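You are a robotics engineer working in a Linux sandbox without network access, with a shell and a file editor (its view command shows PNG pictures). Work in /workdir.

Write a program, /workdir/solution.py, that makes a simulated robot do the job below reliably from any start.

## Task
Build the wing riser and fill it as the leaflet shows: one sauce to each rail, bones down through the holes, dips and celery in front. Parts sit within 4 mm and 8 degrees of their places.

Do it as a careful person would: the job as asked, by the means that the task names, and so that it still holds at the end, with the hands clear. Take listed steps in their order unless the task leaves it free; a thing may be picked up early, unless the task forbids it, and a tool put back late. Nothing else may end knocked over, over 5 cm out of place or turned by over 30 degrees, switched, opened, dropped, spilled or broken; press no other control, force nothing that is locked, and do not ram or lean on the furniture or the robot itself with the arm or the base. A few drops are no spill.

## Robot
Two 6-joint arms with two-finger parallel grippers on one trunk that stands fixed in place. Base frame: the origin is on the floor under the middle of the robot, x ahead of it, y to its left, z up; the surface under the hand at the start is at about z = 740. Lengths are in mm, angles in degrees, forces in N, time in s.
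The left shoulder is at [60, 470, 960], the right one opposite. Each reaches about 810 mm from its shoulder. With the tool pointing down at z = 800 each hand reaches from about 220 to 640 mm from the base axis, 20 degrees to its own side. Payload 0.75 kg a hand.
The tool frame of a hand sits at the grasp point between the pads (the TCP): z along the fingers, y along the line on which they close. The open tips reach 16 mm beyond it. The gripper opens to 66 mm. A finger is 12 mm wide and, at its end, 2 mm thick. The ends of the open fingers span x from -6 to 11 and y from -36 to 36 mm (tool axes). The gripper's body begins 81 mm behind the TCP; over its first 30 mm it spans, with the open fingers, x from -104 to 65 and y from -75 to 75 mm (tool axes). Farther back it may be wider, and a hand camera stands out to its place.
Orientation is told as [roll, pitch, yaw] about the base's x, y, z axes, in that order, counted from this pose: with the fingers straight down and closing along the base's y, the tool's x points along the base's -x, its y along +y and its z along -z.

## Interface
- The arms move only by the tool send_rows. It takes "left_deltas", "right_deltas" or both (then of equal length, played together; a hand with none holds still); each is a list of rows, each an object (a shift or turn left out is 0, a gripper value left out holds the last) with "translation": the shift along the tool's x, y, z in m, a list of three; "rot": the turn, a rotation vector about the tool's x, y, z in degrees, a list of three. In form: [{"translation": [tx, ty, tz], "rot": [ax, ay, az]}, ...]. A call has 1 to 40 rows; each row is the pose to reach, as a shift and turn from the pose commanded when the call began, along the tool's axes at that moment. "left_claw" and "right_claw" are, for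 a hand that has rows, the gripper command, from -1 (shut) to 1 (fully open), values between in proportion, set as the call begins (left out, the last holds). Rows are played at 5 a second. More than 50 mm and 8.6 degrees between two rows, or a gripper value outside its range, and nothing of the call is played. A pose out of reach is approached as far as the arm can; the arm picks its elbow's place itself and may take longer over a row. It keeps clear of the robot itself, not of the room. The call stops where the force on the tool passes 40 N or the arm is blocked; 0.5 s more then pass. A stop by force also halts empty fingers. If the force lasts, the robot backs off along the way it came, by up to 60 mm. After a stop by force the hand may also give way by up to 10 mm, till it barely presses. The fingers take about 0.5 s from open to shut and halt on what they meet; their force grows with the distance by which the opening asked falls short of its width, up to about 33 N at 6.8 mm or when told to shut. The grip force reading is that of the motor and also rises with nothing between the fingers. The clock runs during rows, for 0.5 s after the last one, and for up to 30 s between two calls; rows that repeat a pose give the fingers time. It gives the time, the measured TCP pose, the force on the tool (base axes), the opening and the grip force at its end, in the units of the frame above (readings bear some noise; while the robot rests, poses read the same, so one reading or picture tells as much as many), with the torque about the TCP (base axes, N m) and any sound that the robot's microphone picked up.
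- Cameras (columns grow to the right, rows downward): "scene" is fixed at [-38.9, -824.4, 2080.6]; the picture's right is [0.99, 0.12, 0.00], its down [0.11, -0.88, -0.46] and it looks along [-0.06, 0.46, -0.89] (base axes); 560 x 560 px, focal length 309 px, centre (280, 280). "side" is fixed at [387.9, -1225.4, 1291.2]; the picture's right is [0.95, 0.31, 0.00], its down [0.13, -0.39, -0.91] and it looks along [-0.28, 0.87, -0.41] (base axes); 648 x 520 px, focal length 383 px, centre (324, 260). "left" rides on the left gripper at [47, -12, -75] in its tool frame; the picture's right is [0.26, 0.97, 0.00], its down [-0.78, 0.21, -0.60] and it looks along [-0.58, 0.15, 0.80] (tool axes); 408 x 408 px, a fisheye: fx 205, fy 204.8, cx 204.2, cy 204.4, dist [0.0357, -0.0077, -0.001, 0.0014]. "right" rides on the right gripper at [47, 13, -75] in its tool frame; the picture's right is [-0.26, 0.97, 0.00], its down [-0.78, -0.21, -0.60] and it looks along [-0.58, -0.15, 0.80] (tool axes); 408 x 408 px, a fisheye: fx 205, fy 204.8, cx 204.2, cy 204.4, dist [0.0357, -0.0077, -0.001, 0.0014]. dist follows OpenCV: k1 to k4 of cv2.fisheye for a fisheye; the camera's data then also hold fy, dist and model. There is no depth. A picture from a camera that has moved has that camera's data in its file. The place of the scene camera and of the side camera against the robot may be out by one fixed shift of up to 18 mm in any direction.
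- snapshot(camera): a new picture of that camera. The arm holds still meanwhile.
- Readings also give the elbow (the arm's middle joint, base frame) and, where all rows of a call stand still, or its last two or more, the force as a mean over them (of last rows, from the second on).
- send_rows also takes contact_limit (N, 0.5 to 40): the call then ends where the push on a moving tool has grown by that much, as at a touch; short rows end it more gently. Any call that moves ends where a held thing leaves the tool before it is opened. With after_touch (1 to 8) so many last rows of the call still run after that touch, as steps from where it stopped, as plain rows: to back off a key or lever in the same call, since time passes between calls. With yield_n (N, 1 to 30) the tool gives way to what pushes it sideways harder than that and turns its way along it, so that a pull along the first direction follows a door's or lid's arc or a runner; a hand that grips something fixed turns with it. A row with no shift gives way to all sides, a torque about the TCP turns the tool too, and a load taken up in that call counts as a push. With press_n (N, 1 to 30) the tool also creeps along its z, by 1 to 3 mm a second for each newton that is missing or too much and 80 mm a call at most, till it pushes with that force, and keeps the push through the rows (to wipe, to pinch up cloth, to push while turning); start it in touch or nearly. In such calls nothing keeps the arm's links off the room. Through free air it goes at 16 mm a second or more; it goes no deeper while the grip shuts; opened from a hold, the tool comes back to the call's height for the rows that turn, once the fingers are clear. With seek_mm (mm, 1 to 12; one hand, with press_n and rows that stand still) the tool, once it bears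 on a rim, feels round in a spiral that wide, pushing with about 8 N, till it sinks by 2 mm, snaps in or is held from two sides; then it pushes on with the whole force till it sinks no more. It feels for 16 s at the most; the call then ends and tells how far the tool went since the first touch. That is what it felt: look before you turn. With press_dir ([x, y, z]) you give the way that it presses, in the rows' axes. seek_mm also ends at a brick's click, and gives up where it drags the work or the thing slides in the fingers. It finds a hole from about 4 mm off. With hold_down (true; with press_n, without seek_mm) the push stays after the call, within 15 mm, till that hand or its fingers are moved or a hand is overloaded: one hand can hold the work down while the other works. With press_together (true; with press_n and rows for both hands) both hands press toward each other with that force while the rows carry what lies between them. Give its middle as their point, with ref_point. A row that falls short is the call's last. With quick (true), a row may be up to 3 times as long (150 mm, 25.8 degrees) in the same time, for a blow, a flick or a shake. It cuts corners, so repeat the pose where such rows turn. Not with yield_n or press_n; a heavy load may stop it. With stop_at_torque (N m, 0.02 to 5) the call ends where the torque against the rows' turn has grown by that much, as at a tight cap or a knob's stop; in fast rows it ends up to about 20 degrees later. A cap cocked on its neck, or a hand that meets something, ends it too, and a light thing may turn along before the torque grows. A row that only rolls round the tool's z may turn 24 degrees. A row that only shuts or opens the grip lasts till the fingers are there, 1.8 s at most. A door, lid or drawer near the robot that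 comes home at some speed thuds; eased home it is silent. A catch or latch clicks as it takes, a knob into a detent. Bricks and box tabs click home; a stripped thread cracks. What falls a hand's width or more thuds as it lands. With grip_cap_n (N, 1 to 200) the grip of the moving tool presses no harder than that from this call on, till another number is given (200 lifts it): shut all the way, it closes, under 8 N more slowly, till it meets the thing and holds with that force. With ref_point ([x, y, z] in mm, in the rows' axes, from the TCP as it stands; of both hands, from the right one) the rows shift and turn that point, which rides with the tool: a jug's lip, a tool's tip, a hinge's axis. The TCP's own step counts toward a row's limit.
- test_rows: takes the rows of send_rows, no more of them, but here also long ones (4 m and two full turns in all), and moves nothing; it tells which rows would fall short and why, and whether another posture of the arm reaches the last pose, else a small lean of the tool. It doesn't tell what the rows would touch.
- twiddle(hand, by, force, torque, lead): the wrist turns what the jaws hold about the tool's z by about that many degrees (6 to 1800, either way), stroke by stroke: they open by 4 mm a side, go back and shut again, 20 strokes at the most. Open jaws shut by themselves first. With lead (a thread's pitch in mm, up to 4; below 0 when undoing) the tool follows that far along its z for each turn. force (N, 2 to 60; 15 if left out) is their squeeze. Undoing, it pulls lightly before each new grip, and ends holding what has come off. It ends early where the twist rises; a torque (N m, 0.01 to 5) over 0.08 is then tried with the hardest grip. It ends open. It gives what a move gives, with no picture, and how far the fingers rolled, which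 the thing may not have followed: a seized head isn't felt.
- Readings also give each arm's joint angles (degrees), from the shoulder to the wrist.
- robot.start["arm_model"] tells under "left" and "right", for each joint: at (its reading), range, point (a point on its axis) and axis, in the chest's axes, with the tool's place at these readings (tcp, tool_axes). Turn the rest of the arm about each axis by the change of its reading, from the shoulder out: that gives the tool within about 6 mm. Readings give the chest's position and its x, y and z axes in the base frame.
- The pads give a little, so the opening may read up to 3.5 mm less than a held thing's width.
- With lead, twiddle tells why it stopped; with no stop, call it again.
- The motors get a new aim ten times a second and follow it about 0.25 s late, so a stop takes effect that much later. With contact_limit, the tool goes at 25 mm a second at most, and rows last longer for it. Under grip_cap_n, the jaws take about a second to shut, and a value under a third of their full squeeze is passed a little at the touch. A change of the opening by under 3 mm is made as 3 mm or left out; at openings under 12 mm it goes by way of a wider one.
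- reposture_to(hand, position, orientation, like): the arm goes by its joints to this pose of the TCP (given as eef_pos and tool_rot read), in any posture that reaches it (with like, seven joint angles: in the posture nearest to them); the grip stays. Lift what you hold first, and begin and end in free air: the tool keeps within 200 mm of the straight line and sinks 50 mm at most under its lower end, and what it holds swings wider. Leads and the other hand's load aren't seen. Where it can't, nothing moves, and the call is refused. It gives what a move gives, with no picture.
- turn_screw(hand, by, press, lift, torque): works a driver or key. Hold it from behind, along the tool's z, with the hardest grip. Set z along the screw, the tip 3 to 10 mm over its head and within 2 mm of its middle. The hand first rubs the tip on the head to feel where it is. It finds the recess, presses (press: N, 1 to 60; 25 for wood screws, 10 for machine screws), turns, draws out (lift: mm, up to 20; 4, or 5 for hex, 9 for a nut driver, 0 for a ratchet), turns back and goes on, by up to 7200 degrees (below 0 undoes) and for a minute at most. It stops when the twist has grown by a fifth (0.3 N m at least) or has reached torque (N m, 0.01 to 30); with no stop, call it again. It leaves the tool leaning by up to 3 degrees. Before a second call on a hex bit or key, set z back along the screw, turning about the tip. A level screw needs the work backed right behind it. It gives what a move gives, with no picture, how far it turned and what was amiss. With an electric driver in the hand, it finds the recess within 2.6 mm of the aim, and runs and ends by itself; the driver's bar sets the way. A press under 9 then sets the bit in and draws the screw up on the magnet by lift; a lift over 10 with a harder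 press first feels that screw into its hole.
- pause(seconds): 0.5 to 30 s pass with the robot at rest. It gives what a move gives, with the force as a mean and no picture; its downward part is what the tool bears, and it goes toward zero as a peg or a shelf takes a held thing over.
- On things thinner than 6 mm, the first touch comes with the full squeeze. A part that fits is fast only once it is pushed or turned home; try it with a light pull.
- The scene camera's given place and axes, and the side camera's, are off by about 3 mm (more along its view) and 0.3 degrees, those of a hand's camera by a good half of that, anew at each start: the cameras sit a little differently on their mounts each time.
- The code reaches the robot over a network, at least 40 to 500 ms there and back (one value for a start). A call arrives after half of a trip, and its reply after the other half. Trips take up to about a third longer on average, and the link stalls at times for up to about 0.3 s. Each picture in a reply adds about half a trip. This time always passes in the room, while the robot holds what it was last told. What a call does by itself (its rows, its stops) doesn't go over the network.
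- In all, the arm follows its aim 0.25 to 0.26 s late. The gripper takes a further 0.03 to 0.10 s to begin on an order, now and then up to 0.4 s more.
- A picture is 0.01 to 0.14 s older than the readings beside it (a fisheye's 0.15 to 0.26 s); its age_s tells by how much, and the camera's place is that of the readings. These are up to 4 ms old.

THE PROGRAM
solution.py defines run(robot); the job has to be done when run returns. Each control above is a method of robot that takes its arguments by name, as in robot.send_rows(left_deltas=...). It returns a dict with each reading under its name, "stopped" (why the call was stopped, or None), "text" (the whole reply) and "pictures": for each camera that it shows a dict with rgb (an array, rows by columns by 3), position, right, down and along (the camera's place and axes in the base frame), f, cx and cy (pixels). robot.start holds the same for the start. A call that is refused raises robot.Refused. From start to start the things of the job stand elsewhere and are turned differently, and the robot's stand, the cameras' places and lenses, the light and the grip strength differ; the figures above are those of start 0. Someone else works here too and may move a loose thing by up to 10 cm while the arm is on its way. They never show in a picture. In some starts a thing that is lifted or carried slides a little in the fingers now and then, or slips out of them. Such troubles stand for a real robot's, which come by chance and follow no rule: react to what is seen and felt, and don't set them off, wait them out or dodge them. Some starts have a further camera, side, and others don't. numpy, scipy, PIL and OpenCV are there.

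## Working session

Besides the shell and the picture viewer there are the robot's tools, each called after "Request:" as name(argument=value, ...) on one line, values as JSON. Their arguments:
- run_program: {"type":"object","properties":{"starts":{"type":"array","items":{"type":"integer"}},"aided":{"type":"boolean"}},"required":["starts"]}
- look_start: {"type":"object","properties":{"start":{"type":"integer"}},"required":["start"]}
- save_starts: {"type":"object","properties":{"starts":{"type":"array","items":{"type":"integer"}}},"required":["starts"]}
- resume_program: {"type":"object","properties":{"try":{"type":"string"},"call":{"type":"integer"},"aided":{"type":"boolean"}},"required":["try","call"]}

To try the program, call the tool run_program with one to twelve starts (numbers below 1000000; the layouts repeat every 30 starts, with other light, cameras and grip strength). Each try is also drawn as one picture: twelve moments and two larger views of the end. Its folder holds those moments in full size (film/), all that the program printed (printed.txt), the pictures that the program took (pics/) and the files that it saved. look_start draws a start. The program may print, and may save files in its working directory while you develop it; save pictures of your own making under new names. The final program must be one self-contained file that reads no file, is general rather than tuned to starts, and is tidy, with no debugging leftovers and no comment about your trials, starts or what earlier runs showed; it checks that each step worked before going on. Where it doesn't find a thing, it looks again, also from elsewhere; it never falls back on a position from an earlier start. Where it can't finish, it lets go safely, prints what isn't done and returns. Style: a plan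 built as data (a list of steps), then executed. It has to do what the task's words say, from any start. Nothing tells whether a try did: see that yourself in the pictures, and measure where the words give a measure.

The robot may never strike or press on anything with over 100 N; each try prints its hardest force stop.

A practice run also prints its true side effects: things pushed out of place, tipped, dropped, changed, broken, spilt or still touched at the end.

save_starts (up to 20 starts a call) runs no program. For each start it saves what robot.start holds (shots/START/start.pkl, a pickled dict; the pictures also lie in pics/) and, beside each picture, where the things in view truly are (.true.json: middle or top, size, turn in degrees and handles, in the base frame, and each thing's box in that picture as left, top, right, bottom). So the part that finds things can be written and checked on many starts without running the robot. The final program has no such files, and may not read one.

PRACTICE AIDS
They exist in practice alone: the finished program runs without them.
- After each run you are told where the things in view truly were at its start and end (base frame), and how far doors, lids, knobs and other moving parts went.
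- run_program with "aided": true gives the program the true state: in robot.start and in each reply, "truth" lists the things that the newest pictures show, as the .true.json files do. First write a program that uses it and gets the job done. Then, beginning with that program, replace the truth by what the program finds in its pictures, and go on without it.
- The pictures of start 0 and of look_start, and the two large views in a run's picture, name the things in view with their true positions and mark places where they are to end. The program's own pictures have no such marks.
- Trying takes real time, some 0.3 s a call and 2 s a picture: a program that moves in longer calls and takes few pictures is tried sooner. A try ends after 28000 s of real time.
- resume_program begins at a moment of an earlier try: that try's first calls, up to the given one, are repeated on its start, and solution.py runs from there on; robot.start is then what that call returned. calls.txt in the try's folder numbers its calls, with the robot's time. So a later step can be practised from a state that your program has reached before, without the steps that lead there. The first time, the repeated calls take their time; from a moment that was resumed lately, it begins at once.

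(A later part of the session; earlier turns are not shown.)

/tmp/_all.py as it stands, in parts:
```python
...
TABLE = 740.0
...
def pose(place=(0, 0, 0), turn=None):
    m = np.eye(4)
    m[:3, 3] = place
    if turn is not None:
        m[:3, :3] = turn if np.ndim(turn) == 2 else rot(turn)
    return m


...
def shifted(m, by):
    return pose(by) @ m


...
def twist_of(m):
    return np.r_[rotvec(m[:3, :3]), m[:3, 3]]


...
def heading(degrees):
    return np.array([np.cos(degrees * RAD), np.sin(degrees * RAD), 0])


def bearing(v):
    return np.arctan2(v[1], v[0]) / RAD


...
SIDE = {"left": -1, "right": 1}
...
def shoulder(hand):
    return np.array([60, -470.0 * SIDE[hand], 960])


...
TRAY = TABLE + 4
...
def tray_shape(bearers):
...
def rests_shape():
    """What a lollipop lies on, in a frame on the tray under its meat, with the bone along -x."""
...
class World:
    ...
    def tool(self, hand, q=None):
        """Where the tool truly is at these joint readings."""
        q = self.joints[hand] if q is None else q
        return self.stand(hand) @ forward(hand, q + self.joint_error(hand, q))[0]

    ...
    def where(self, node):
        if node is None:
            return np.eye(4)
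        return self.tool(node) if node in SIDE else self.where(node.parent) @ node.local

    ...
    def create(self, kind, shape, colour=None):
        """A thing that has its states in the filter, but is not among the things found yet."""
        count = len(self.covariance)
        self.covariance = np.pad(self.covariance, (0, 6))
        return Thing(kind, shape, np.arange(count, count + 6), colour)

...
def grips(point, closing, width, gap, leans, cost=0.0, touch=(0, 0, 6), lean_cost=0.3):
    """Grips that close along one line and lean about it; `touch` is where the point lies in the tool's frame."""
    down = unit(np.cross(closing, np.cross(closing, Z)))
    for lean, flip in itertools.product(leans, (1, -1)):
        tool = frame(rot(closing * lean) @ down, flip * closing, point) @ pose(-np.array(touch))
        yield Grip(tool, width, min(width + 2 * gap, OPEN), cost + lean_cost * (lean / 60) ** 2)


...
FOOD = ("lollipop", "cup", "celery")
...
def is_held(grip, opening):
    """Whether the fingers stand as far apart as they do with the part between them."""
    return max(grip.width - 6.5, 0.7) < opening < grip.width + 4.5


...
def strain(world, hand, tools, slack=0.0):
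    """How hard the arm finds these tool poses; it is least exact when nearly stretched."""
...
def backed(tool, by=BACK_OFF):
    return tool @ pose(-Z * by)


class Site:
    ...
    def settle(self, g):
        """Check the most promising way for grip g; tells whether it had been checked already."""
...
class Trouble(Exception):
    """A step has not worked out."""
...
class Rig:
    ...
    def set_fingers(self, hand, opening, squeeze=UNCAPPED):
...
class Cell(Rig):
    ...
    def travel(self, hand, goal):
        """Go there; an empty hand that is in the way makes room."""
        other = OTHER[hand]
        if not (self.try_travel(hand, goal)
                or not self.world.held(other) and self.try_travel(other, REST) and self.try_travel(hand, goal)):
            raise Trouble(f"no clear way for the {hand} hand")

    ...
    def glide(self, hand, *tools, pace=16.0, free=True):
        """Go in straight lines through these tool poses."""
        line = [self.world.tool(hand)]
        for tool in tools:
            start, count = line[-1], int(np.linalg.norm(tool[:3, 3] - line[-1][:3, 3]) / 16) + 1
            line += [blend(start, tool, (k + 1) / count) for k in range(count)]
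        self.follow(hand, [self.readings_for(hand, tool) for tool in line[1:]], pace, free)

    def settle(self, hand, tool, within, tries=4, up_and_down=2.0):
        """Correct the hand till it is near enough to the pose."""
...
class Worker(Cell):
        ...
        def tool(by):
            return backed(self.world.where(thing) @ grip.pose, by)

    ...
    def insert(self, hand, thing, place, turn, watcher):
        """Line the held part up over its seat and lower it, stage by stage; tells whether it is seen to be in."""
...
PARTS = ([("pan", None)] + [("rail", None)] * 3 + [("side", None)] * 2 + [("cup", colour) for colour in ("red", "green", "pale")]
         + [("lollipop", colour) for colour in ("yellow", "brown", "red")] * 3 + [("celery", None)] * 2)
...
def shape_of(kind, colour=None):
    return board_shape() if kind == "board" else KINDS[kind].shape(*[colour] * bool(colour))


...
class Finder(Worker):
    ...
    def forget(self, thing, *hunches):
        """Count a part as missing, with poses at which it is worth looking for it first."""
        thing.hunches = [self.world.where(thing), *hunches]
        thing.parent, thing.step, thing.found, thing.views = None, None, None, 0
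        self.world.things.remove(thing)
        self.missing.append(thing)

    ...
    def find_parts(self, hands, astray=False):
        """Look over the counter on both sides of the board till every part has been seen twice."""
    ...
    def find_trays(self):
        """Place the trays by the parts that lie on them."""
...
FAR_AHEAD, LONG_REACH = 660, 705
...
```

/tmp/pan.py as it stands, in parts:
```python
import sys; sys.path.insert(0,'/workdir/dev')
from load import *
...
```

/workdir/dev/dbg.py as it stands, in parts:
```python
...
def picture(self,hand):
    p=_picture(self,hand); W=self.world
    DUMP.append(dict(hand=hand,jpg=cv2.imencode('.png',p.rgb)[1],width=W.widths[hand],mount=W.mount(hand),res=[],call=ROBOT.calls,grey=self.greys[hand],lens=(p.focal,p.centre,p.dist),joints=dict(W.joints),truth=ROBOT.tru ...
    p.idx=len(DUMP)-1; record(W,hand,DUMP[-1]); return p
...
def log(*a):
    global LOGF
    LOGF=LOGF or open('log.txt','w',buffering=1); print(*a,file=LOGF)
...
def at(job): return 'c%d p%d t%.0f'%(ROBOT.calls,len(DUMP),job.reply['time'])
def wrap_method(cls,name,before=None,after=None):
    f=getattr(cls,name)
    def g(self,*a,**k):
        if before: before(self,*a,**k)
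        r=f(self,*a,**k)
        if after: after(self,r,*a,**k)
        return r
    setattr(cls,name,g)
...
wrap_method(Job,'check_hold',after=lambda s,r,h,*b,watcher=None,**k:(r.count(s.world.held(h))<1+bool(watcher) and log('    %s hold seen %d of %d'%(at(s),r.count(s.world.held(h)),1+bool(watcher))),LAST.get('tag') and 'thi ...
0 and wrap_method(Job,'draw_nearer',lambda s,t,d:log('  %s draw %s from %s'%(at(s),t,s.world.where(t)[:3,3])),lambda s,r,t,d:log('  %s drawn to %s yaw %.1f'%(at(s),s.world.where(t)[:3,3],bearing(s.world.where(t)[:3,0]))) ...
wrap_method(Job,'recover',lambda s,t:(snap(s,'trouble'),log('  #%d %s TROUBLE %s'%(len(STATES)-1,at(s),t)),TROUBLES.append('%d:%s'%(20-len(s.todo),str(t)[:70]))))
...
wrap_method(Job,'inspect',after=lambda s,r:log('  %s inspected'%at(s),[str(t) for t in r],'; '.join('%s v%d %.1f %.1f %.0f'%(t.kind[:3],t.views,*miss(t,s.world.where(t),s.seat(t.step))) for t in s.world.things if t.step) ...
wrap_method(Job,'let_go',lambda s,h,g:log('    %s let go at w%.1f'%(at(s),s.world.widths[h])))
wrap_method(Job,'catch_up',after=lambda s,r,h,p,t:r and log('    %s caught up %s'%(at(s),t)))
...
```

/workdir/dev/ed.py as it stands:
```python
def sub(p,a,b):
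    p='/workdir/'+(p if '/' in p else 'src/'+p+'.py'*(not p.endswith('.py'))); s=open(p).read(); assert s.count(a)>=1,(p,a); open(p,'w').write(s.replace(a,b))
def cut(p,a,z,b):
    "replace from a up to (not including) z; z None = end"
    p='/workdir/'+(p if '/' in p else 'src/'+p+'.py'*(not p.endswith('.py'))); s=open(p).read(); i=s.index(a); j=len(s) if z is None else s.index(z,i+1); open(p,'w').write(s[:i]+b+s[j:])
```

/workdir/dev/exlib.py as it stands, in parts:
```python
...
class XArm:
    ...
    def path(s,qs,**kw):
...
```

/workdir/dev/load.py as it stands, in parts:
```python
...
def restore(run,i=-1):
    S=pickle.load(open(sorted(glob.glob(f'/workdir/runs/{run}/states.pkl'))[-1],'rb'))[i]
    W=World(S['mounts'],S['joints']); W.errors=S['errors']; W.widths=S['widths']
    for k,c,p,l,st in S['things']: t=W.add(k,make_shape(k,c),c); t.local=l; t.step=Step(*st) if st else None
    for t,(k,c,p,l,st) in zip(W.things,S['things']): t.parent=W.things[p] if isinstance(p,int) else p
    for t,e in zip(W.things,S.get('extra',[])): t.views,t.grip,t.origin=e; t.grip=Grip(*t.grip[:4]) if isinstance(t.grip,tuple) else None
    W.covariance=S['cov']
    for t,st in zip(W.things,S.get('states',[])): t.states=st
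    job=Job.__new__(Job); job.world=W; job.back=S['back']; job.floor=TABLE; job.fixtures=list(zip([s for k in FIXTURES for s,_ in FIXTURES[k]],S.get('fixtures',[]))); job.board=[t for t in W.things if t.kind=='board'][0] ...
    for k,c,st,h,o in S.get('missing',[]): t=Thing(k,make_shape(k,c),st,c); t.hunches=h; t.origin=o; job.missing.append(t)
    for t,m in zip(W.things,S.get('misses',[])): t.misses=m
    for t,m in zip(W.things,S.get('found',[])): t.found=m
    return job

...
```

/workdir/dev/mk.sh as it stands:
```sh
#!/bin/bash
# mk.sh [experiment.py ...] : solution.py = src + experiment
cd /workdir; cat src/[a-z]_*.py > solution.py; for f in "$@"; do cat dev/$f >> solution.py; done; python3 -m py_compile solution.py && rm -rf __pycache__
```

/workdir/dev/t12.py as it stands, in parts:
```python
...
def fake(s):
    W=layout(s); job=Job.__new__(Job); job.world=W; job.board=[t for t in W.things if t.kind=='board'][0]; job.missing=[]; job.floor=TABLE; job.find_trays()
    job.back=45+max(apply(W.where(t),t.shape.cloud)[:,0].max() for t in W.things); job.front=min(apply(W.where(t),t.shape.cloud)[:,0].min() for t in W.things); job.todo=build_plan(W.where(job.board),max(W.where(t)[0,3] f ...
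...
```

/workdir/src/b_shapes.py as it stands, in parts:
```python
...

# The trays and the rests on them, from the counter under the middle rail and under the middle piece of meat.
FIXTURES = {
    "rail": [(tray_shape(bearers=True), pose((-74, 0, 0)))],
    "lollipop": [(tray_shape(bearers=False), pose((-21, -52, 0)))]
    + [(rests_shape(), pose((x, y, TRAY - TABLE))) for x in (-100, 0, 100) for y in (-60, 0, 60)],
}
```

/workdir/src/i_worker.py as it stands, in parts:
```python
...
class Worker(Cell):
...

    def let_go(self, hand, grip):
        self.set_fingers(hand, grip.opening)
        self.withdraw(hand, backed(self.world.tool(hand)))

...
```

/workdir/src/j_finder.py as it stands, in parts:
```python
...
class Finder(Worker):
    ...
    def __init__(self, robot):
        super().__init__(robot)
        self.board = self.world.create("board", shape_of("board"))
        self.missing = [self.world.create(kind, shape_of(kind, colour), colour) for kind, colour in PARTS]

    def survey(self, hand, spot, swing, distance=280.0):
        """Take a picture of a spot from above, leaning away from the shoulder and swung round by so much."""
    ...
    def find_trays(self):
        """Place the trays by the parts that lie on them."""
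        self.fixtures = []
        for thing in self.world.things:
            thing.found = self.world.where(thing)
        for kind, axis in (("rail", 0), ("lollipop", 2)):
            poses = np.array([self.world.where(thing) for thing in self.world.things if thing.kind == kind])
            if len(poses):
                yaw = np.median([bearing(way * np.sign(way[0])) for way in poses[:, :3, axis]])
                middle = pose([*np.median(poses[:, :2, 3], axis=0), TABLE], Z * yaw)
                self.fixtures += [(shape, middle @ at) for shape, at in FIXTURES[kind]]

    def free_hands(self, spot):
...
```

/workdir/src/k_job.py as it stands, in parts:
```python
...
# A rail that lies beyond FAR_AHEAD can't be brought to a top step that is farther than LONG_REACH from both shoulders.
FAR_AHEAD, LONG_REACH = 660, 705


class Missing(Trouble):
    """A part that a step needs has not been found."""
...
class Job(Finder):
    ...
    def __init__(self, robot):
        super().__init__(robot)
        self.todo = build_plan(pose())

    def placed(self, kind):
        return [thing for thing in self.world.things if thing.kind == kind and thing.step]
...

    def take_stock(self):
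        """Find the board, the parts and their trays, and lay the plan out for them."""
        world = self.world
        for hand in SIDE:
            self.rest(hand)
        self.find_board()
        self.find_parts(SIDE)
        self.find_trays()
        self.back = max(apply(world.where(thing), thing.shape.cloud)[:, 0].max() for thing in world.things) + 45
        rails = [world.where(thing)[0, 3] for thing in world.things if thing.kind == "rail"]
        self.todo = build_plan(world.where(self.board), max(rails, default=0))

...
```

```bash
cd /workdir; cp -r src /tmp/src_pre26; cat > /tmp/e.py <<'E'
import sys; sys.path.insert(0,'/workdir/dev')
from ed import *
sub('b_shapes','''# The trays and the rests on them, from the counter under the middle rail and under the middle piece of meat.
FIXTURES = {
    "rail": [(tray_shape(bearers=True), pose((-74, 0, 0)))],
    "lollipop": [(tray_shape(bearers=False), pose((-21, -52, 0)))]
    + [(rests_shape(), pose((x, y, TRAY - TABLE))) for x in (-100, 0, 100) for y in (-60, 0, 60)],
}
''','''# The trays and the rests on them, from the counter under the middle rail and under the middle piece of meat.
FIXTURES = {
    "rail": [(tray_shape(bearers=True), pose((-74, 0, 0)))],
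    "lollipop": [(tray_shape(bearers=False), pose((-21, -52, 0)))]
    + [(rests_shape(), pose((x, y, TRAY - TABLE))) for x in (-100, 0, 100) for y in (-60, 0, 60)],
}
# A free spot on the front rim of the food's tray, and the way from the tray's middle to it.
RIM_SPOT, RIM_WAY = np.array([-183.5, -122, 9]), heading(203)
''')
sub('j_finder','''        self.missing = [self.world.create(kind, shape_of(kind, colour), colour) for kind, colour in PARTS]
''','''        self.missing = [self.world.create(kind, shape_of(kind, colour), colour) for kind, colour in PARTS]
        self.trays = {}
''')
sub('j_finder','''        self.fixtures = []
        for thing in self.world.things:
            thing.found''','''        for thing in self.world.things:
            thing.found''')
sub('j_finder','''                middle = pose([*np.median(poses[:, :2, 3], axis=0), TABLE], Z * yaw)
                self.fixtures += [(shape, middle @ at) for shape, at in FIXTURES[kind]]
''','''                self.trays[kind] = pose([*np.median(poses[:, :2, 3], axis=0), TABLE], Z * yaw)
        self.fixtures = [(shape, middle @ at) for kind, middle in self.trays.items() for shape, at in FIXTURES[kind]]
''')
sub('k_job','''FAR_AHEAD, LONG_REACH = 660, 705
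''','''FAR_AHEAD, LONG_REACH = 660, 705
# Meat is hard to take beyond this level distance from a shoulder; its tray is then pulled nearer, by LONGEST_PULL at most.
MEAT_REACH, LONGEST_PULL = 685, 36
''')
sub('k_job','''        self.todo = build_plan(pose())

''','''        self.todo, self.pulled = build_plan(pose()), False

''')
sub('k_job','''    def take_stock(self):''','''    def reach_for_food(self):
        """If some meat lies too far off, pull its tray a little nearer by the rim, and find the food anew."""
        world = self.world
        food = [thing for thing in world.things if thing.kind in FOOD]
        far, hand = min((max((np.hypot(*(world.where(thing)[:3, 3] - shoulder(hand))[:2]) for thing in food), default=0), hand)
                        for hand in SIDE)
        if far < MEAT_REACH or self.pulled or "lollipop" not in self.trays:
            return
        tray = self.trays["lollipop"]
        grip = min(grips(RIM_SPOT, X, 4, 10, range(-20, 21, 10), touch=13.5 * Z),
                   key=lambda grip: grip.cost + np.nan_to_num(strain(world, hand, tray @ grip.pose), nan=np.inf))
        shift = tray[:3, :3] @ RIM_WAY * min(far - MEAT_REACH + 20, LONGEST_PULL)
        self.pull(hand, tray @ grip.pose, grip, shift)
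        self.pulled = True
        for thing in food:
            self.forget(thing, shifted(world.where(thing), shift))
        self.let_go(hand, grip)
        self.find_parts([hand])

    def take_stock(self):''')
sub('k_job','''        self.find_parts(SIDE)
        self.find_trays()
''','''        self.find_parts(SIDE)
        self.find_trays()
        self.reach_for_food()
        self.find_trays()
''')
sub('i_worker','''    def let_go(self, hand, grip):''','''    def pull(self, hand, tool, grip, shift):
        """Pinch a rim with the tool at this pose, and pull it slowly along the counter."""
        self.set_fingers(hand, grip.opening)
        self.travel(hand, backed(tool))
        self.settle(hand, backed(tool, 20), 2.5, up_and_down=3)
        self.settle(hand, tool, 3, up_and_down=1.5)
        self.set_fingers(hand, 0, 20)
        if not is_held(grip, self.world.widths[hand]):
            self.let_go(hand, grip)
            raise Trouble("the fingers miss the tray's rim")
        self.glide(hand, shifted(tool, shift), pace=3, free=False)

    def let_go(self, hand, grip):''')
sub('dev/dbg.py','''0 and wrap_method(Job,'draw_nearer',lambda s,t,d:log('  %s draw %s from %s'%(at(s),t,s.world.where(t)[:3,3])),lambda s,r,t,d:log('  %s drawn to %s yaw %.1f'%(at(s),s.world.where(t)[:3,3],bearing(s.world.where(t)[:3,0]))))''',
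'''wrap_method(Job,'pull',lambda s,h,t,g,d:log('  %s pull at %s by %s'%(at(s),t[:3,3],d)),lambda s,r,h,t,g,d:(log('  %s pulled by %s w%.1f F%s'%(at(s),(s.world.tool(h)-t)[:3,3],s.world.widths[h],s.reply[h+'_ft_force'])),s.picture(h)))
wrap_method(Job,'find_trays',after=lambda s,r:log('  trays',{k:twist_of(p).round(1)[2:5].tolist() for k,p in s.trays.items()}))''')
sub('dev/load.py',"job.missing=[]; job.front","job.missing=[]; job.trays={}; job.front")
sub('dev/t12.py',"job.missing=[]; job.floor","job.missing=[]; job.trays={}; job.floor")
E
python3 /tmp/e.py; cat > dev/first.py <<'E'
_build_plan=build_plan
def build_plan(*a): return _build_plan(*a)[:1]
E
dev/mk.sh first.py dbg.py; cat /tmp/pan.py
```

```text
import sys; sys.path.insert(0,'/workdir/dev')
from load import *
import re
def T(d,name):
    t=d['truth']; t=t['things'] if isinstance(t,dict) else t
    return next((x for x in t if name in x['name']),None)
for f in sorted(glob.glob(f'/workdir/runs/{sys.argv[1]}*/dump.pkl')):
    D=pickle.load(open(f,'rb')); L=open(f.replace('dump.pkl','log.txt')).read().split('\n'); k=None; print(f.split('/')[-2])
    rows=[]
    for l in L:
        m=re.search(r'STEP (\d+) (\w+)',l)
        if m: k=m.group(2)
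        if k!='pan': continue
        if ' put ' in l: rows.append('   '+l.strip())
        m=re.search(r' p(\d+) t\d+ (over|DOWN|FELT|free)( w)? off \[(.*?)\] rot \[(.*?)\].*F\[(.*?)\]',l)
        if m:
            p=int(m.group(1)); d=D[p-1]
            pan=T(d,'pan') or T(D[p-2],'pan'); b=T(d,'board') or T(D[p-2],'board')
            E={kk:d['camera']@M for kk,c,M in d['things']}
            est=apply(inverse(E['board'])@E['pan'],[0,0,8])-[40,0,8]
            yaw=bearing(E['board'][:3,0]); tr=rot(Z*-yaw)@(np.array(pan['centre'])-b['centre'])-[40,0,16]
            rows.append('   %s est %s true %s err %s tilt %s/%.1f F %s'%(m.group(2),est.round(1),tr.round(1),(est-tr).round(1),pan['tilt'],angle(E['pan'][:3,2],Z),m.group(6)))
    print('\n'.join([r for r in rows if 'put' in r][-1:]+rows[-3:]))
```

```bash
cd /workdir; cat > /tmp/e.py <<'E'
import sys; sys.path.insert(0,'/workdir/dev')
from ed import *
cut('i_worker','    def pull(self','    def let_go(self','''    def pinch(self, hand, tool, grip):
        """Shut the fingers on a tray's rim, with the tool at this pose."""
        self.set_fingers(hand, grip.opening)
        self.travel(hand, backed(tool))
        self.settle(hand, backed(tool, 20), 2.5, up_and_down=3)
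        self.settle(hand, tool, 3, up_and_down=1.5)
        self.set_fingers(hand, 0, 20)
        if not is_held(grip, self.world.widths[hand]):
            self.let_go(hand, grip)
            raise Trouble("the fingers miss the tray's rim")

''')
sub('k_job','''        self.pull(hand, tray @ grip.pose, grip, shift)
        self.pulled = True
        for thing in food:
            self.forget(thing, shifted(world.where(thing), shift))
''','''        self.pinch(hand, tray @ grip.pose, grip)
        self.pulled = True
        for thing in food:
            self.forget(thing, shifted(world.where(thing), shift))
        self.glide(hand, shifted(tray @ grip.pose, shift), pace=3, free=False)
''')
cut('dev/dbg.py',"wrap_method(Job,'pull'","wrap_method(Job,'find_trays'","""wrap_method(Job,'pinch',after=lambda s,r,h,t,g:(log('  %s pinched at %s off %s w%.1f F%s'%(at(s),t[:3,3],(s.world.tool(h)-t)[:3,3],s.world.widths[h],s.reply[h+'_ft_force'])),s.picture(h)))
""")
sub('dev/dbg.py',"log('    %s let go at w%.1f'%(at(s),s.world.widths[h]))","log('    %s let go at w%.1f %s F%s'%(at(s),s.world.widths[h],s.world.tool(h)[:3,3],s.reply[h+'_ft_force']))")
E
python3 /tmp/e.py; dev/mk.sh first.py dbg.py
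```

```text
(no output)
```

Request:
run_program(starts=[135,16,137,149,124,121], aided=true)

```text
start 135: the program ran to its end; ended at 349 s after 239 calls; force stops 0; side effects: none; picture: runs/026_start135/film.png
truly, at the start (base frame, mm): wing riser board middle [522.0, 117.0, 752.0], turned -89.0 degrees; drip pan middle [472.0, 367.0, 752.0], turned -89.0 degrees; stepped side middle [474.0, 526.0, 802.0], turned -89.0 degrees; stepped side middle [475.0, 482.0, 802.0], turned -89.0 degrees; wing rail middle [576.0, 415.0, 757.0], turned -89.0 degrees; buffalo chicken lollipop middle [557.0, -141.0, 760.0], turned -89.0 degrees; buffalo chicken lollipop middle [658.0, -199.0, 760.0], turned -89.0 degrees; buffalo chicken lollipop middle [456.0, -83.0, 760.0], turned -89.0 degrees; wing rail middle [632.0, 416.0, 757.0], turned -89.0 degrees; barbecue chicken lollipop middle [656.0, -79.0, 760.0], turned -89.0 degrees; barbecue chicken lollipop middle [457.0, -143.0, 760.0], turned -89.0 degrees; barbecue chicken lollipop middle [558.0, -201.0, 760.0], turned -89.0 degrees; wing rail middle [688.0, 417.0, 757.0], turned -89.0 degrees; lemon chicken lollipop middle [458.0, -203.0, 760.0], turned -89.0 degrees; lemon chicken lollipop middle [556.0, -81.0, 760.0], turned -89.0 degrees; lemon chicken lollipop middle [657.0, -139.0, 760.0], turned -89.0 degrees
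truly, at the end (base frame, mm): wing riser board middle [511.0, 122.0, 752.0], turned -86.0 degrees; drip pan middle [549.0, 125.0, 768.0], turned 94.0 degrees; stepped side middle [474.0, 526.0, 802.0], turned -89.0 degrees; stepped side middle [475.0, 482.0, 802.0], turned -89.0 degrees; wing rail middle [576.0, 415.0, 757.0], turned -89.0 degrees; buffalo chicken lollipop middle [526.0, -160.0, 760.0], turned -90.0 degrees; buffalo chicken lollipop middle [626.0, -221.0, 760.0], turned -90.0 degrees; buffalo chicken lollipop middle [427.0, -100.0, 760.0], turned -90.0 degrees; wing rail middle [632.0, 416.0, 757.0], turned -89.0 degrees; barbecue chicken lollipop middle [627.0, -101.0, 760.0], turned -90.0 degrees; barbecue chicken lollipop middle [426.0, -159.0, 760.0], turned -90.0 degrees; barbecue chicken lollipop middle [526.0, -220.0, 760.0], turned -90.0 degrees; wing rail middle [688.0, 417.0, 757.0], turned -89.0 degrees; lemon chicken lollipop middle [426.0, -219.0, 760.0], turned -90.0 degrees; lemon chicken lollipop middle [527.0, -100.0, 760.0], turned -90.0 degrees; lemon chicken lollipop middle [626.0, -161.0, 760.0], turned -90.0 degrees
The wing riser is built and filled.
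c239 p92 t349 cpu46 ["19:the pan doesn't go into its place"]

start 16: the program ran to its end; ended at 654 s after 362 calls; force stops 0; side effects: none; picture: runs/026_start16/film.png
truly, at the start (base frame, mm): wing riser board middle [532.0, 116.0, 752.0], turned -90.0 degrees; drip pan middle [468.0, 370.0, 752.0], turned -91.0 degrees; stepped side middle [475.0, 529.0, 802.0], turned -91.0 degrees; stepped side middle [474.0, 485.0, 802.0], turned -91.0 degrees; wing rail middle [574.0, 415.0, 757.0], turned -91.0 degrees; buffalo chicken lollipop middle [550.0, -149.0, 760.0], turned -94.0 degrees; buffalo chicken lollipop middle [646.0, -216.0, 760.0], turned -94.0 degrees; buffalo chicken lollipop middle [454.0, -83.0, 760.0], turned -94.0 degrees; wing rail middle [630.0, 414.0, 757.0], turned -91.0 degrees; barbecue chicken lollipop middle [654.0, -96.0, 760.0], turned -94.0 degrees; barbecue chicken lollipop middle [450.0, -142.0, 760.0], turned -94.0 degrees; barbecue chicken lollipop middle [546.0, -209.0, 760.0], turned -94.0 degrees; wing rail middle [686.0, 414.0, 757.0], turned -91.0 degrees; lemon chicken lollipop middle [446.0, -202.0, 760.0], turned -94.0 degrees; lemon chicken lollipop middle [554.0, -89.0, 760.0], turned -94.0 degrees; lemon chicken lollipop middle [650.0, -156.0, 760.0], turned -94.0 degrees
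truly, at the end (base frame, mm): wing riser board middle [521.0, 119.0, 752.0], turned -87.0 degrees; drip pan middle [560.0, 122.0, 768.0], turned 93.0 degrees; stepped side middle [475.0, 529.0, 802.0], turned -91.0 degrees; stepped side middle [474.0, 485.0, 802.0], turned -91.0 degrees; wing rail middle [574.0, 415.0, 757.0], turned -91.0 degrees; buffalo chicken lollipop middle [513.0, -157.0, 759.0], turned -92.0 degrees; buffalo chicken lollipop middle [604.0, -224.0, 759.0], turned -88.0 degrees; buffalo chicken lollipop middle [418.0, -92.0, 760.0], turned -93.0 degrees; wing rail middle [630.0, 414.0, 757.0], turned -91.0 degrees; barbecue chicken lollipop middle [618.0, -104.0, 760.0], turned -88.0 degrees; barbecue chicken lollipop middle [411.0, -151.0, 759.0], turned -94.0 degrees; barbecue chicken lollipop middle [504.0, -218.0, 759.0], turned -91.0 degrees; wing rail middle [686.0, 414.0, 757.0], turned -91.0 degrees; lemon chicken lollipop middle [405.0, -211.0, 759.0], turned -93.0 degrees; lemon chicken lollipop middle [519.0, -97.0, 759.0], turned -94.0 degrees; lemon chicken lollipop middle [612.0, -163.0, 759.0], turned -90.0 degrees
The wing riser is built and filled.
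c362 p154 t654 cpu59 ["19:the pan doesn't go into its place", '19:the left arm was stopped: stopped in row 6 (left hand): the held thing']

start 137: the program ran to its end; ended at 976 s after 615 calls; force stops 0; side effects: none; picture: runs/026_start137/film.png
truly, at the start (base frame, mm): wing riser board middle [554.0, 56.0, 752.0], turned -88.0 degrees; drip pan middle [465.0, 318.0, 752.0], turned -90.0 degrees; stepped side middle [469.0, 477.0, 802.0], turned -90.0 degrees; stepped side middle [469.0, 433.0, 802.0], turned -90.0 degrees; wing rail middle [570.0, 365.0, 757.0], turned -90.0 degrees; buffalo chicken lollipop middle [542.0, -195.0, 760.0], turned -90.0 degrees; buffalo chicken lollipop middle [642.0, -254.0, 760.0], turned -90.0 degrees; buffalo chicken lollipop middle [441.0, -136.0, 760.0], turned -90.0 degrees; wing rail middle [626.0, 365.0, 757.0], turned -90.0 degrees; barbecue chicken lollipop middle [641.0, -134.0, 760.0], turned -90.0 degrees; barbecue chicken lollipop middle [441.0, -195.0, 760.0], turned -90.0 degrees; barbecue chicken lollipop middle [542.0, -255.0, 760.0], turned -90.0 degrees; wing rail middle [682.0, 365.0, 757.0], turned -90.0 degrees; lemon chicken lollipop middle [442.0, -255.0, 760.0], turned -90.0 degrees; lemon chicken lollipop middle [541.0, -135.0, 760.0], turned -90.0 degrees; lemon chicken lollipop middle [641.0, -194.0, 760.0], turned -90.0 degrees
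truly, at the end (base frame, mm): wing riser board middle [514.0, 62.0, 752.0], turned -80.0 degrees; drip pan middle [552.0, 70.0, 768.0], turned 100.0 degrees; stepped side middle [469.0, 477.0, 802.0], turned -90.0 degrees; stepped side middle [469.0, 433.0, 802.0], turned -90.0 degrees; wing rail middle [570.0, 365.0, 757.0], turned -90.0 degrees; buffalo chicken lollipop middle [521.0, -206.0, 760.0], turned -90.0 degrees; buffalo chicken lollipop middle [622.0, -264.0, 760.0], turned -91.0 degrees; buffalo chicken lollipop middle [420.0, -147.0, 760.0], turned -89.0 degrees; wing rail middle [626.0, 365.0, 757.0], turned -90.0 degrees; barbecue chicken lollipop middle [621.0, -145.0, 760.0], turned -90.0 degrees; barbecue chicken lollipop middle [421.0, -206.0, 760.0], turned -89.0 degrees; barbecue chicken lollipop middle [522.0, -264.0, 760.0], turned -91.0 degrees; wing rail middle [682.0, 365.0, 757.0], turned -90.0 degrees; lemon chicken lollipop middle [421.0, -266.0, 760.0], turned -90.0 degrees; lemon chicken lollipop middle [521.0, -144.0, 760.0], turned -92.0 degrees; lemon chicken lollipop middle [622.0, -204.0, 760.0], turned -92.0 degrees
The wing riser is built and filled.
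c615 p277 t976 cpu81 ["19:the pan doesn't go into its place", "19:the pan doesn't go into its place", "19:the pan doesn't go into its place", "19:the pan doesn't go into its place", '19:the pan is not where it was']

start 149: the program ran to its end; ended at 418 s after 298 calls; force stops 0; side effects: none; picture: runs/026_start149/film.png
truly, at the start (base frame, mm): wing riser board middle [546.0, 54.0, 752.0], turned -88.0 degrees; drip pan middle [465.0, 318.0, 752.0], turned -90.0 degrees; stepped side middle [469.0, 477.0, 802.0], turned -90.0 degrees; stepped side middle [469.0, 433.0, 802.0], turned -90.0 degrees; wing rail middle [570.0, 365.0, 757.0], turned -90.0 degrees; buffalo chicken lollipop middle [548.0, -208.0, 760.0], turned -88.0 degrees; buffalo chicken lollipop middle [650.0, -265.0, 760.0], turned -88.0 degrees; buffalo chicken lollipop middle [447.0, -151.0, 760.0], turned -88.0 degrees; wing rail middle [626.0, 365.0, 757.0], turned -90.0 degrees; barbecue chicken lollipop middle [646.0, -145.0, 760.0], turned -88.0 degrees; barbecue chicken lollipop middle [448.0, -211.0, 760.0], turned -88.0 degrees; barbecue chicken lollipop middle [550.0, -268.0, 760.0], turned -88.0 degrees; wing rail middle [682.0, 365.0, 757.0], turned -90.0 degrees; lemon chicken lollipop middle [450.0, -271.0, 760.0], turned -88.0 degrees; lemon chicken lollipop middle [546.0, -148.0, 760.0], turned -88.0 degrees; lemon chicken lollipop middle [648.0, -205.0, 760.0], turned -88.0 degrees
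truly, at the end (base frame, mm): wing riser board middle [540.0, 53.0, 752.0], turned -87.0 degrees; drip pan middle [578.0, 56.0, 768.0], turned 93.0 degrees; stepped side middle [469.0, 477.0, 802.0], turned -90.0 degrees; stepped side middle [469.0, 433.0, 802.0], turned -90.0 degrees; wing rail middle [570.0, 365.0, 757.0], turned -90.0 degrees; buffalo chicken lollipop middle [548.0, -208.0, 760.0], turned -88.0 degrees; buffalo chicken lollipop middle [650.0, -265.0, 760.0], turned -88.0 degrees; buffalo chicken lollipop middle [447.0, -151.0, 760.0], turned -88.0 degrees; wing rail middle [626.0, 365.0, 757.0], turned -90.0 degrees; barbecue chicken lollipop middle [646.0, -145.0, 760.0], turned -88.0 degrees; barbecue chicken lollipop middle [448.0, -211.0, 760.0], turned -88.0 degrees; barbecue chicken lollipop middle [550.0, -268.0, 760.0], turned -88.0 degrees; wing rail middle [682.0, 365.0, 757.0], turned -90.0 degrees; lemon chicken lollipop middle [450.0, -271.0, 760.0], turned -88.0 degrees; lemon chicken lollipop middle [546.0, -148.0, 760.0], turned -88.0 degrees; lemon chicken lollipop middle [648.0, -205.0, 760.0], turned -88.0 degrees
The wing riser is built and filled.
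c298 p126 t418 cpu46 ['19:the left arm was stopped: stopped in row 7 (left hand): the held thing', "19:the pan doesn't go into its place"]

start 124: the program ran to its end; ended at 483 s after 331 calls; force stops 0; side effects: none; picture: runs/026_start124/film.png
truly, at the start (base frame, mm): wing riser board middle [502.0, 3.0, 752.0], turned -179.0 degrees; drip pan middle [415.0, 268.0, 752.0], turned -90.0 degrees; stepped side middle [419.0, 427.0, 802.0], turned -90.0 degrees; stepped side middle [419.0, 383.0, 802.0], turned -90.0 degrees; wing rail middle [520.0, 315.0, 757.0], turned -90.0 degrees; buffalo chicken lollipop middle [506.0, -249.0, 760.0], turned -90.0 degrees; buffalo chicken lollipop middle [606.0, -308.0, 760.0], turned -90.0 degrees; buffalo chicken lollipop middle [405.0, -190.0, 760.0], turned -90.0 degrees; wing rail middle [576.0, 315.0, 757.0], turned -90.0 degrees; barbecue chicken lollipop middle [605.0, -188.0, 760.0], turned -90.0 degrees; barbecue chicken lollipop middle [406.0, -249.0, 760.0], turned -90.0 degrees; barbecue chicken lollipop middle [506.0, -309.0, 760.0], turned -90.0 degrees; wing rail middle [632.0, 315.0, 757.0], turned -90.0 degrees; lemon chicken lollipop middle [406.0, -309.0, 760.0], turned -90.0 degrees; lemon chicken lollipop middle [505.0, -189.0, 760.0], turned -90.0 degrees; lemon chicken lollipop middle [606.0, -248.0, 760.0], turned -90.0 degrees
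truly, at the end (base frame, mm): wing riser board middle [496.0, 12.0, 752.0], turned -180.0 degrees; drip pan middle [496.0, -29.0, 768.0], turned -179.0 degrees; stepped side middle [405.0, 416.0, 802.0], turned -91.0 degrees; stepped side middle [404.0, 372.0, 802.0], turned -91.0 degrees; wing rail middle [503.0, 302.0, 757.0], turned -91.0 degrees; buffalo chicken lollipop middle [506.0, -249.0, 760.0], turned -90.0 degrees; buffalo chicken lollipop middle [606.0, -308.0, 760.0], turned -90.0 degrees; buffalo chicken lollipop middle [405.0, -190.0, 760.0], turned -90.0 degrees; wing rail middle [559.0, 301.0, 757.0], turned -91.0 degrees; barbecue chicken lollipop middle [605.0, -188.0, 760.0], turned -90.0 degrees; barbecue chicken lollipop middle [406.0, -249.0, 760.0], turned -90.0 degrees; barbecue chicken lollipop middle [506.0, -309.0, 760.0], turned -90.0 degrees; wing rail middle [615.0, 300.0, 757.0], turned -91.0 degrees; lemon chicken lollipop middle [406.0, -309.0, 760.0], turned -90.0 degrees; lemon chicken lollipop middle [505.0, -189.0, 760.0], turned -90.0 degrees; lemon chicken lollipop middle [606.0, -248.0, 760.0], turned -90.0 degrees
The wing riser is built and filled.
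c331 p136 t483 cpu49 ['19:the pan has swung in the fingers', "19:the pan doesn't go into its place", '19:the left arm was stopped: stopped in row 9 (left hand): the held thing']

start 121: the program ran to its end; ended at 368 s after 265 calls; force stops 0; side effects: none; picture: runs/026_start121/film.png
truly, at the start (base frame, mm): wing riser board middle [508.0, -35.0, 752.0], turned -89.0 degrees; drip pan middle [419.0, 222.0, 752.0], turned -90.0 degrees; stepped side middle [425.0, 381.0, 802.0], turned -90.0 degrees; stepped side middle [424.0, 337.0, 802.0], turned -90.0 degrees; wing rail middle [525.0, 268.0, 757.0], turned -90.0 degrees; buffalo chicken lollipop middle [508.0, -312.0, 760.0], turned -95.0 degrees; buffalo chicken lollipop middle [602.0, -380.0, 760.0], turned -95.0 degrees; buffalo chicken lollipop middle [414.0, -243.0, 760.0], turned -95.0 degrees; wing rail middle [581.0, 268.0, 757.0], turned -90.0 degrees; barbecue chicken lollipop middle [613.0, -261.0, 760.0], turned -95.0 degrees; barbecue chicken lollipop middle [408.0, -303.0, 760.0], turned -95.0 degrees; barbecue chicken lollipop middle [503.0, -371.0, 760.0], turned -95.0 degrees; wing rail middle [637.0, 267.0, 757.0], turned -90.0 degrees; lemon chicken lollipop middle [403.0, -362.0, 760.0], turned -95.0 degrees; lemon chicken lollipop middle [513.0, -252.0, 760.0], turned -95.0 degrees; lemon chicken lollipop middle [608.0, -320.0, 760.0], turned -95.0 degrees
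truly, at the end (base frame, mm): wing riser board middle [500.0, -33.0, 752.0], turned -85.0 degrees; drip pan middle [538.0, -29.0, 768.0], turned 95.0 degrees; stepped side middle [425.0, 381.0, 802.0], turned -90.0 degrees; stepped side middle [424.0, 337.0, 802.0], turned -90.0 degrees; wing rail middle [525.0, 268.0, 757.0], turned -90.0 degrees; buffalo chicken lollipop middle [508.0, -312.0, 760.0], turned -95.0 degrees; buffalo chicken lollipop middle [602.0, -380.0, 760.0], turned -95.0 degrees; buffalo chicken lollipop middle [414.0, -243.0, 760.0], turned -95.0 degrees; wing rail middle [581.0, 268.0, 757.0], turned -90.0 degrees; barbecue chicken lollipop middle [613.0, -261.0, 760.0], turned -95.0 degrees; barbecue chicken lollipop middle [408.0, -303.0, 760.0], turned -95.0 degrees; barbecue chicken lollipop middle [503.0, -371.0, 760.0], turned -95.0 degrees; wing rail middle [637.0, 267.0, 757.0], turned -90.0 degrees; lemon chicken lollipop middle [403.0, -362.0, 760.0], turned -95.0 degrees; lemon chicken lollipop middle [513.0, -252.0, 760.0], turned -95.0 degrees; lemon chicken lollipop middle [608.0, -320.0, 760.0], turned -95.0 degrees
The wing riser is built and filled.
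c265 p122 t368 cpu42 ["19:the pan doesn't go into its place"]
```

```bash
cd /workdir; head -40 runs/026_start135/log.txt | cut -c1-220; echo; head -16 runs/026_start16/log.txt | cut -c1-220; echo;  head -12 runs/026_start137/log.txt | cut -c1-220; python3 /tmp/pan.py 025
```

```text
  #0 c49 p13 t56 searched 11s  missing 14
  #1 c66 p18 t82 searched 5s  missing []
  trays {'rail': [0.8, 634.1, 419.5], 'lollipop': [-0.4, 585.6, -137.1]}
  c75 p18 t101 pinched at [ 401.3 -258.   762.5] off [ 0.4  2.3 -0.1] w4.0 F[-2.5, -1.5, 2.7]
    c77 p19 t106 let go at w3.8 [ 370.3 -271.6  762.2] F[5.7, 2.5, -5.8]
  #2 c96 p24 t124 searched 9s  missing []
  trays {'rail': [0.8, 634.1, 419.5], 'lollipop': [-1.4, 554.1, -156.8]}
#3 c98 p24 t137 cpu31 STEP 19 pan None
  c98 p24 t137 pick l cost 1.2 lean 30 at [62.5 -7.7 21.4] w3.0
    c108 p27 t150 took w2.5 f33.2 local [ 0.  -0.3 -0.   0.6  0.  -1.3]
  #4 c111 p28 t151 put l cost 0.6 tilt 0
    c121 p32 t170 over w off [-1.3  1.9  9.1] rot [ 0.1 -0.8  0. ] w2.5 F[ 1. -0.  0.]
    c124 p34 t173 over w off [0.3 0.1 9.9] rot [ 0.1 -0.3  0.2] w2.5 F[ 2.  0. -0.]
    c127 p36 t176 DOWN w off [ 0.7 -0.5  1.4] rot [0.  0.1 0.1] w2.5 F[-1. -0.  5.]
  TEXT 128 send_rows the left tool went since the first touch: [-5.7, 0.6, -0.4]
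    c131 p38 t194 FELT w off [-1.6  0.6  2.6] rot [0.4 1.3 0.6] w2.5 F[-1. -0.  0.]
    c140 p44 t200 over w off [-1.1 -0.4 13.4] rot [-0.2 -0.1 -0.3] w2.5 F[-4.  2. -1.]
    c143 p46 t203 over w off [ 0.3 -0.  10.5] rot [0.4 0.  0. ] w2.5 F[-4.  1.  1.]
    c146 p48 t206 DOWN w off [3.3 1.7 2.2] rot [-0.1  0.4  0.9] w2.5 F[-6.  3.  4.]
    c153 p52 t211 over w off [-1.1 -1.2 12. ] rot [-0.2 -0.1 -0.3] w2.5 F[ 0. -0.  1.]
    c156 p54 t215 over w off [ 0.5 -0.4  9.6] rot [ 0.2  0.1 -0.1] w2.5 F[ 2. -0. -0.]
    c159 p56 t217 DOWN w off [1.4 0.6 1.5] rot [0.2 0.2 0.3] w2.5 F[-2.  2.  5.]
  TEXT 160 send_rows the left tool went since the first touch: [-4.3, 0.6, -0.5]
    c163 p58 t236 FELT w off [-1.3  1.4  3.1] rot [0.4 1.5 1.1] w2.5 F[ 1.  0. -1.]
    c172 p64 t242 over w off [ 1.3 -0.1 14.9] rot [-0.1  0.3  0.6] w2.5 F[-3.  0.  0.]
    c175 p66 t245 over w off [-1.   0.1 10.3] rot [-0.6 -0.2 -0.3] w2.5 F[-4.  2.  1.]
    c178 p68 t248 over w off [ 0.4 -0.1  9.5] rot [ 0.5  0.2 -0.2] w2.5 F[-4.  2.  0.]
    c181 p70 t250 DOWN w off [1.3 0.2 1.5] rot [0.1 0.  0.3] w2.5 F[-7.  4.  6.]
  TEXT 182 send_rows the left tool went since the first touch: [-6.0, 2.5, -0.4]
    c185 p72 t269 FELT w off [-1.3  2.2  3.6] rot [0.4 2.1 1. ] w2.5 F[-1. -0.  1.]
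  #5 c189 p74 t272 TROUBLE the pan doesn't go into its place
#6 c197 p76 t286 cpu43 STEP 19 pan None
  #7 c197 p76 t286 put l cost 1.5 tilt 0
    c206 p80 t294 over w off [ 0.  -0.6 14.2] rot [0.2 0.4 0.1] w2.5 F[ 0. -0.  0.]
    c209 p82 t297 DOWN w off [-0.1  1.   0.8] rot [ 0.  -0.1  0.4] w2.5 F[-3.  2.  6.]
  TEXT 210 send_rows the left tool went since the first touch: [-6.7, 2.2, -0.5]
    c213 p84 t316 caught up board
    c213 p84 t316 FELT w off [-1.4  0.7  1.1] rot [0.2 0.2 0.1] w2.5 F[ 0.  0. -1.]
    c222 p88 t325 free off [-1.2  0.4  0.9] rot [-0.   0.  -0.1] w19.4 F[ 3. -2. -2.]
  c239 p92 t349 inspected [] pan v5 1.2 0.9 0

  #0 c49 p13 t77 searched 10s  missing 14
  #1 c66 p18 t109 searched 6s  missing []
  trays {'rail': [-0.4, 632.1, 421.5], 'lollipop': [-5.4, 584.3, -144.1]}
  c75 p18 t133 pinched at [ 390.2 -248.3  762.5] off [2.2 0.9 1. ] w4.1 F[-1.5, -1.9, 6.9]
    c77 p19 t138 let go at w4.1 [ 359.3 -258.2  763.5] F[5.2, 3.9, -3.1]
  #2 c96 p24 t162 searched 9s  missing []
  trays {'rail': [-0.4, 632.2, 421.5], 'lollipop': [-3.3, 546.4, -151.8]}
#3 c98 p24 t177 cpu31 STEP 19 pan None
  c98 p24 t177 pick l cost 1.2 lean 30 at [62.5 -7.7 21.4] w3.0
    c108 p27 t194 took w2.3 f28.8 local [-0.  -0.1 -0.  -0.3  0.   0.8]
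  #4 c111 p28 t196 put l cost 0.0 tilt 0
    c121 p32 t217 over w off [-2.7  1.4  8.6] rot [ 0.2 -1.9 -0.1] w2.3 F[-4.  2. -0.]
    c124 p34 t222 over w off [1.6 0.3 8.4] rot [ 0.3 -0.7  0.3] w2.3 F[-3.  3. -0.]
    c127 p36 t226 over w off [-0.   1.6  8.7] rot [ 0.1 -0.6  0.2] w2.3 F[-4.  3. -0.]
    c130 p38 t231 over w off [-0.5 -0.8  9.8] rot [ 0.2 -0.2  0.1] w2.3 F[-2.  2.  0.]
    c133 p40 t235 DOWN w off [ 2.7 -3.1  4.6] rot [ 1.   1.1 -0.2] w2.3 F[0. 0. 2.]

  #0 c49 p13 t60 searched 10s  missing 14
  #1 c66 p18 t88 searched 6s  missing []
  trays {'rail': [-0.6, 627.5, 359.1], 'lollipop': [-0.5, 564.0, -198.5]}
  c75 p18 t109 pinched at [ 379.5 -319.   762.5] off [-1.3  0.2 -0.5] w3.8 F[-0.5, 1.0, 1.8]
    c77 p19 t113 let go at w3.8 [ 357.4 -328.9  762.4] F[5.6, 1.7, -5.1]
  #2 c96 p24 t132 searched 8s  missing ['celery']
  #3 c113 p29 t162 searched 0s [('celery', [-0.0, -0.0, -180.0, 627.0, -366.0, 743.0])] missing []
  trays {'rail': [-0.6, 627.8, 359.3], 'lollipop': [-1.0, 542.0, -210.2]}
#4 c115 p29 t166 cpu33 STEP 19 pan None
  c115 p29 t166 pick l cost 1.2 lean 30 at [-62.5   7.7  21.4] w3.0
    c126 p32 t180 took w2.4 f32.9 local [ 0.   0.1 -0.   0.9  0.   0.2]
  #5 c129 p33 t182 put l cost 0.2 tilt 0
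025_start121
   #3 c81 p22 t96 put l cost 1.2 tilt 0
   DOWN est [ 2.3 -3.3  4.6] true [ 1.9 -4.3  4. ] err [0.4 1.  0.6] tilt 2/1.0 F -4.  3.  1.
   FELT est [ 1.4 -0.9  1.3] true [ 1.  -1.3  1. ] err [0.4 0.3 0.3] tilt 1/0.4 F -4.  3. -0.
   free est [ 1.6 -1.   0.3] true [ 1.  -1.3  0. ] err [0.6 0.3 0.3] tilt 0/0.8 F  4. -5. -2.
025_start124
   #6 c100 p26 t138 put l cost 0.1 tilt 0
   over est [ 0.1  0.3 11.4] true [ 1.  -0.3 10. ] err [-0.9  0.7  1.4] tilt 1/0.1 F -3.  2. -0.
   DOWN est [0.4 1.5 0.9] true [ 1.   1.7 -0. ] err [-0.6 -0.1  0.9] tilt 0/0.7 F -6.  6.  4.
   free est [0.6 1.3 1.2] true [1.  1.7 0. ] err [-0.4 -0.4  1.2] tilt 0/0.7 F  3. -3. -2.
025_start126
   #6 c132 p37 t156 put l cost 0.4 tilt 0
   over est [ 0.9 -0.1 14.4] true [ 1. -1. 15.] err [-0.1  1.  -0.6] tilt 2/0.3 F -2.  2. -1.
   DOWN est [ 1.8 -0.3  1.9] true [ 2.  -1.1  2. ] err [-0.2  0.7 -0.1] tilt 2/0.4 F -5.  3.  4.
   free est [1.7 0.5 0.2] true [ 2.  -1.1  2. ] err [-0.3  1.5 -1.8] tilt 2/0.5 F  3. -2. -2.
025_start129
   #3 c81 p22 t121 put l cost 0.4 tilt 0
   over est [0.2 0.3 9.1] true [ 0.  -0.5  9. ] err [0.1 0.8 0.1] tilt 0/0.7 F -5.  4. -0.
   DOWN est [ 2.1 -0.8  1.4] true [ 2.  -1.5  2. ] err [ 0.2  0.7 -0.6] tilt 2/0.8 F -4.  5.  2.
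   free est [ 1.9 -1.   2. ] true [ 2.  -1.5  2. ] err [-0.1  0.5 -0. ] tilt 2/0.7 F  3. -4. -2.
025_start131
   #3 c81 p22 t100 put l cost 0.0 tilt 0
   over est [ 0.3  0.1 12.5] true [ 0.  -0.7 12. ] err [0.3 0.9 0.5] tilt 0/0.5 F -3.  2. -0.
   DOWN est [ 1.7 -0.7  1.6] true [ 1.1 -1.7  0. ] err [0.6 1.  1.6] tilt 0/0.2 F -5.  4.  6.
   free est [ 1.4 -0.8  0.6] true [ 1.1 -1.7  0. ] err [0.3 0.9 0.6] tilt 0/0.7 F  3. -2. -2.
025_start132
   #3 c83 p22 t108 put l cost 0.0 tilt 0
   over est [-0.5 -0.1 10.2] true [-0.1  3.  13. ] err [-0.4 -3.  -2.8] tilt 2/0.4 F  2. -1. -0.
   DOWN est [-0.3  0.6  0.2] true [-0.1  3.   2. ] err [-0.2 -2.4 -1.8] tilt 1/1.2 F -1.  1.  1.
   free est [-0.3  2.7  1.9] true [-0.   1.9  2. ] err [-0.3  0.7 -0.1] tilt 1/1.0 F  5. -3. -2.
025_start133
   #3 c82 p22 t114 put l cost 0.1 tilt 0
   over est [ 0.7 -0.3 10.9] true [ 1.  -0.6 10. ] err [-0.3  0.3  0.9] tilt 1/0.3 F -0.  0. -0.
   DOWN est [ 0.2 -1.3  1. ] true [-0.  -1.6  1. ] err [0.3 0.3 0. ] tilt 1/0.5 F -5.  6.  4.
   free est [ 0.  -1.1  0.8] true [ 1.  -1.6  0. ] err [-1.   0.5  0.8] tilt 0/0.7 F  4. -4. -2.
025_start135
   #3 c81 p22 t105 put l cost 0.1 tilt 0
   over est [ 0.5  0.1 10.4] true [ 1.  -0.1  9. ] err [-0.5  0.2  1.4] tilt 0/0.4 F  1.  0. -0.
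   DOWN est [-0.6 -0.1  0.6] true [-0.  -1.1  0. ] err [-0.6  1.   0.6] tilt 0/0.1 F -2.  2.  6.
   free est [-0.5 -0.5  0.9] true [-0.  -1.1  0. ] err [-0.5  0.6  0.9] tilt 0/0.1 F  3. -2. -2.
025_start137
   #3 c81 p22 t111 put l cost 0.1 tilt 0
   over est [0.5 0.9 9.6] true [ 1.  -0.4  9. ] err [-0.5  1.3  0.6] tilt 1/0.2 F -6.  4.  0.
   DOWN est [2.6 0.2 1.6] true [ 2.  -0.5  2. ] err [ 0.6  0.7 -0.4] tilt 2/0.8 F -6.  3.  2.
   free est [2.4 0.1 1.9] true [3.  0.5 2. ] err [-0.7 -0.4 -0.1] tilt 2/0.9 F  4. -3. -2.
025_start141
   #4 c98 p27 t118 put l cost 0.3 tilt 0
   over est [-0.3 -0.2  9.1] true [-1.  -0.4  8. ] err [0.7 0.2 1.1] tilt 1/0.3 F -3.  3.  0.
   DOWN est [ 0.6 -1.2  1.4] true [-0.  -1.5  1. ] err [0.7 0.4 0.4] tilt 1/0.2 F -5.  7.  6.
   free est [ 0.5 -1.1  0.7] true [-0.  -1.5  0. ] err [0.5 0.5 0.7] tilt 0/0.7 F  2. -2. -3.
025_start142
   #3 c82 p22 t115 put l cost 0.1 tilt 0
   over est [ 0.6 -0.1 10.2] true [ 0.9  2.3 10. ] err [-0.3 -2.4  0.2] tilt 2/0.3 F  1. -1. -0.
   DOWN est [ 1.3 -1.2  2.2] true [1.  0.2 1. ] err [ 0.3 -1.4  1.2] tilt 1/0.4 F  1. -1.  2.
   free est [1.2 2.7 0.1] true [1.  0.1 0. ] err [0.2 2.6 0.1] tilt 0/1.2 F  5. -5. -1.
025_start149
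   #20 c213 p54 t267 put l cost 0.2 tilt 0
   DOWN est [ 1.4 -1.6  3.6] true [ 1.  -1.2  3. ] err [ 0.4 -0.4  0.6] tilt 1/1.1 F -5.  2.  3.
   FELT est [ 1.6 -1.   0.7] true [ 1.  -0.8  0. ] err [ 0.6 -0.1  0.7] tilt 0/0.1 F  4. -3.  4.
   free est [ 1.4 -0.9  0.9] true [ 1.  -0.8  0. ] err [ 0.4 -0.1  0.9] tilt 0/0.1 F  6. -3. -3.
```

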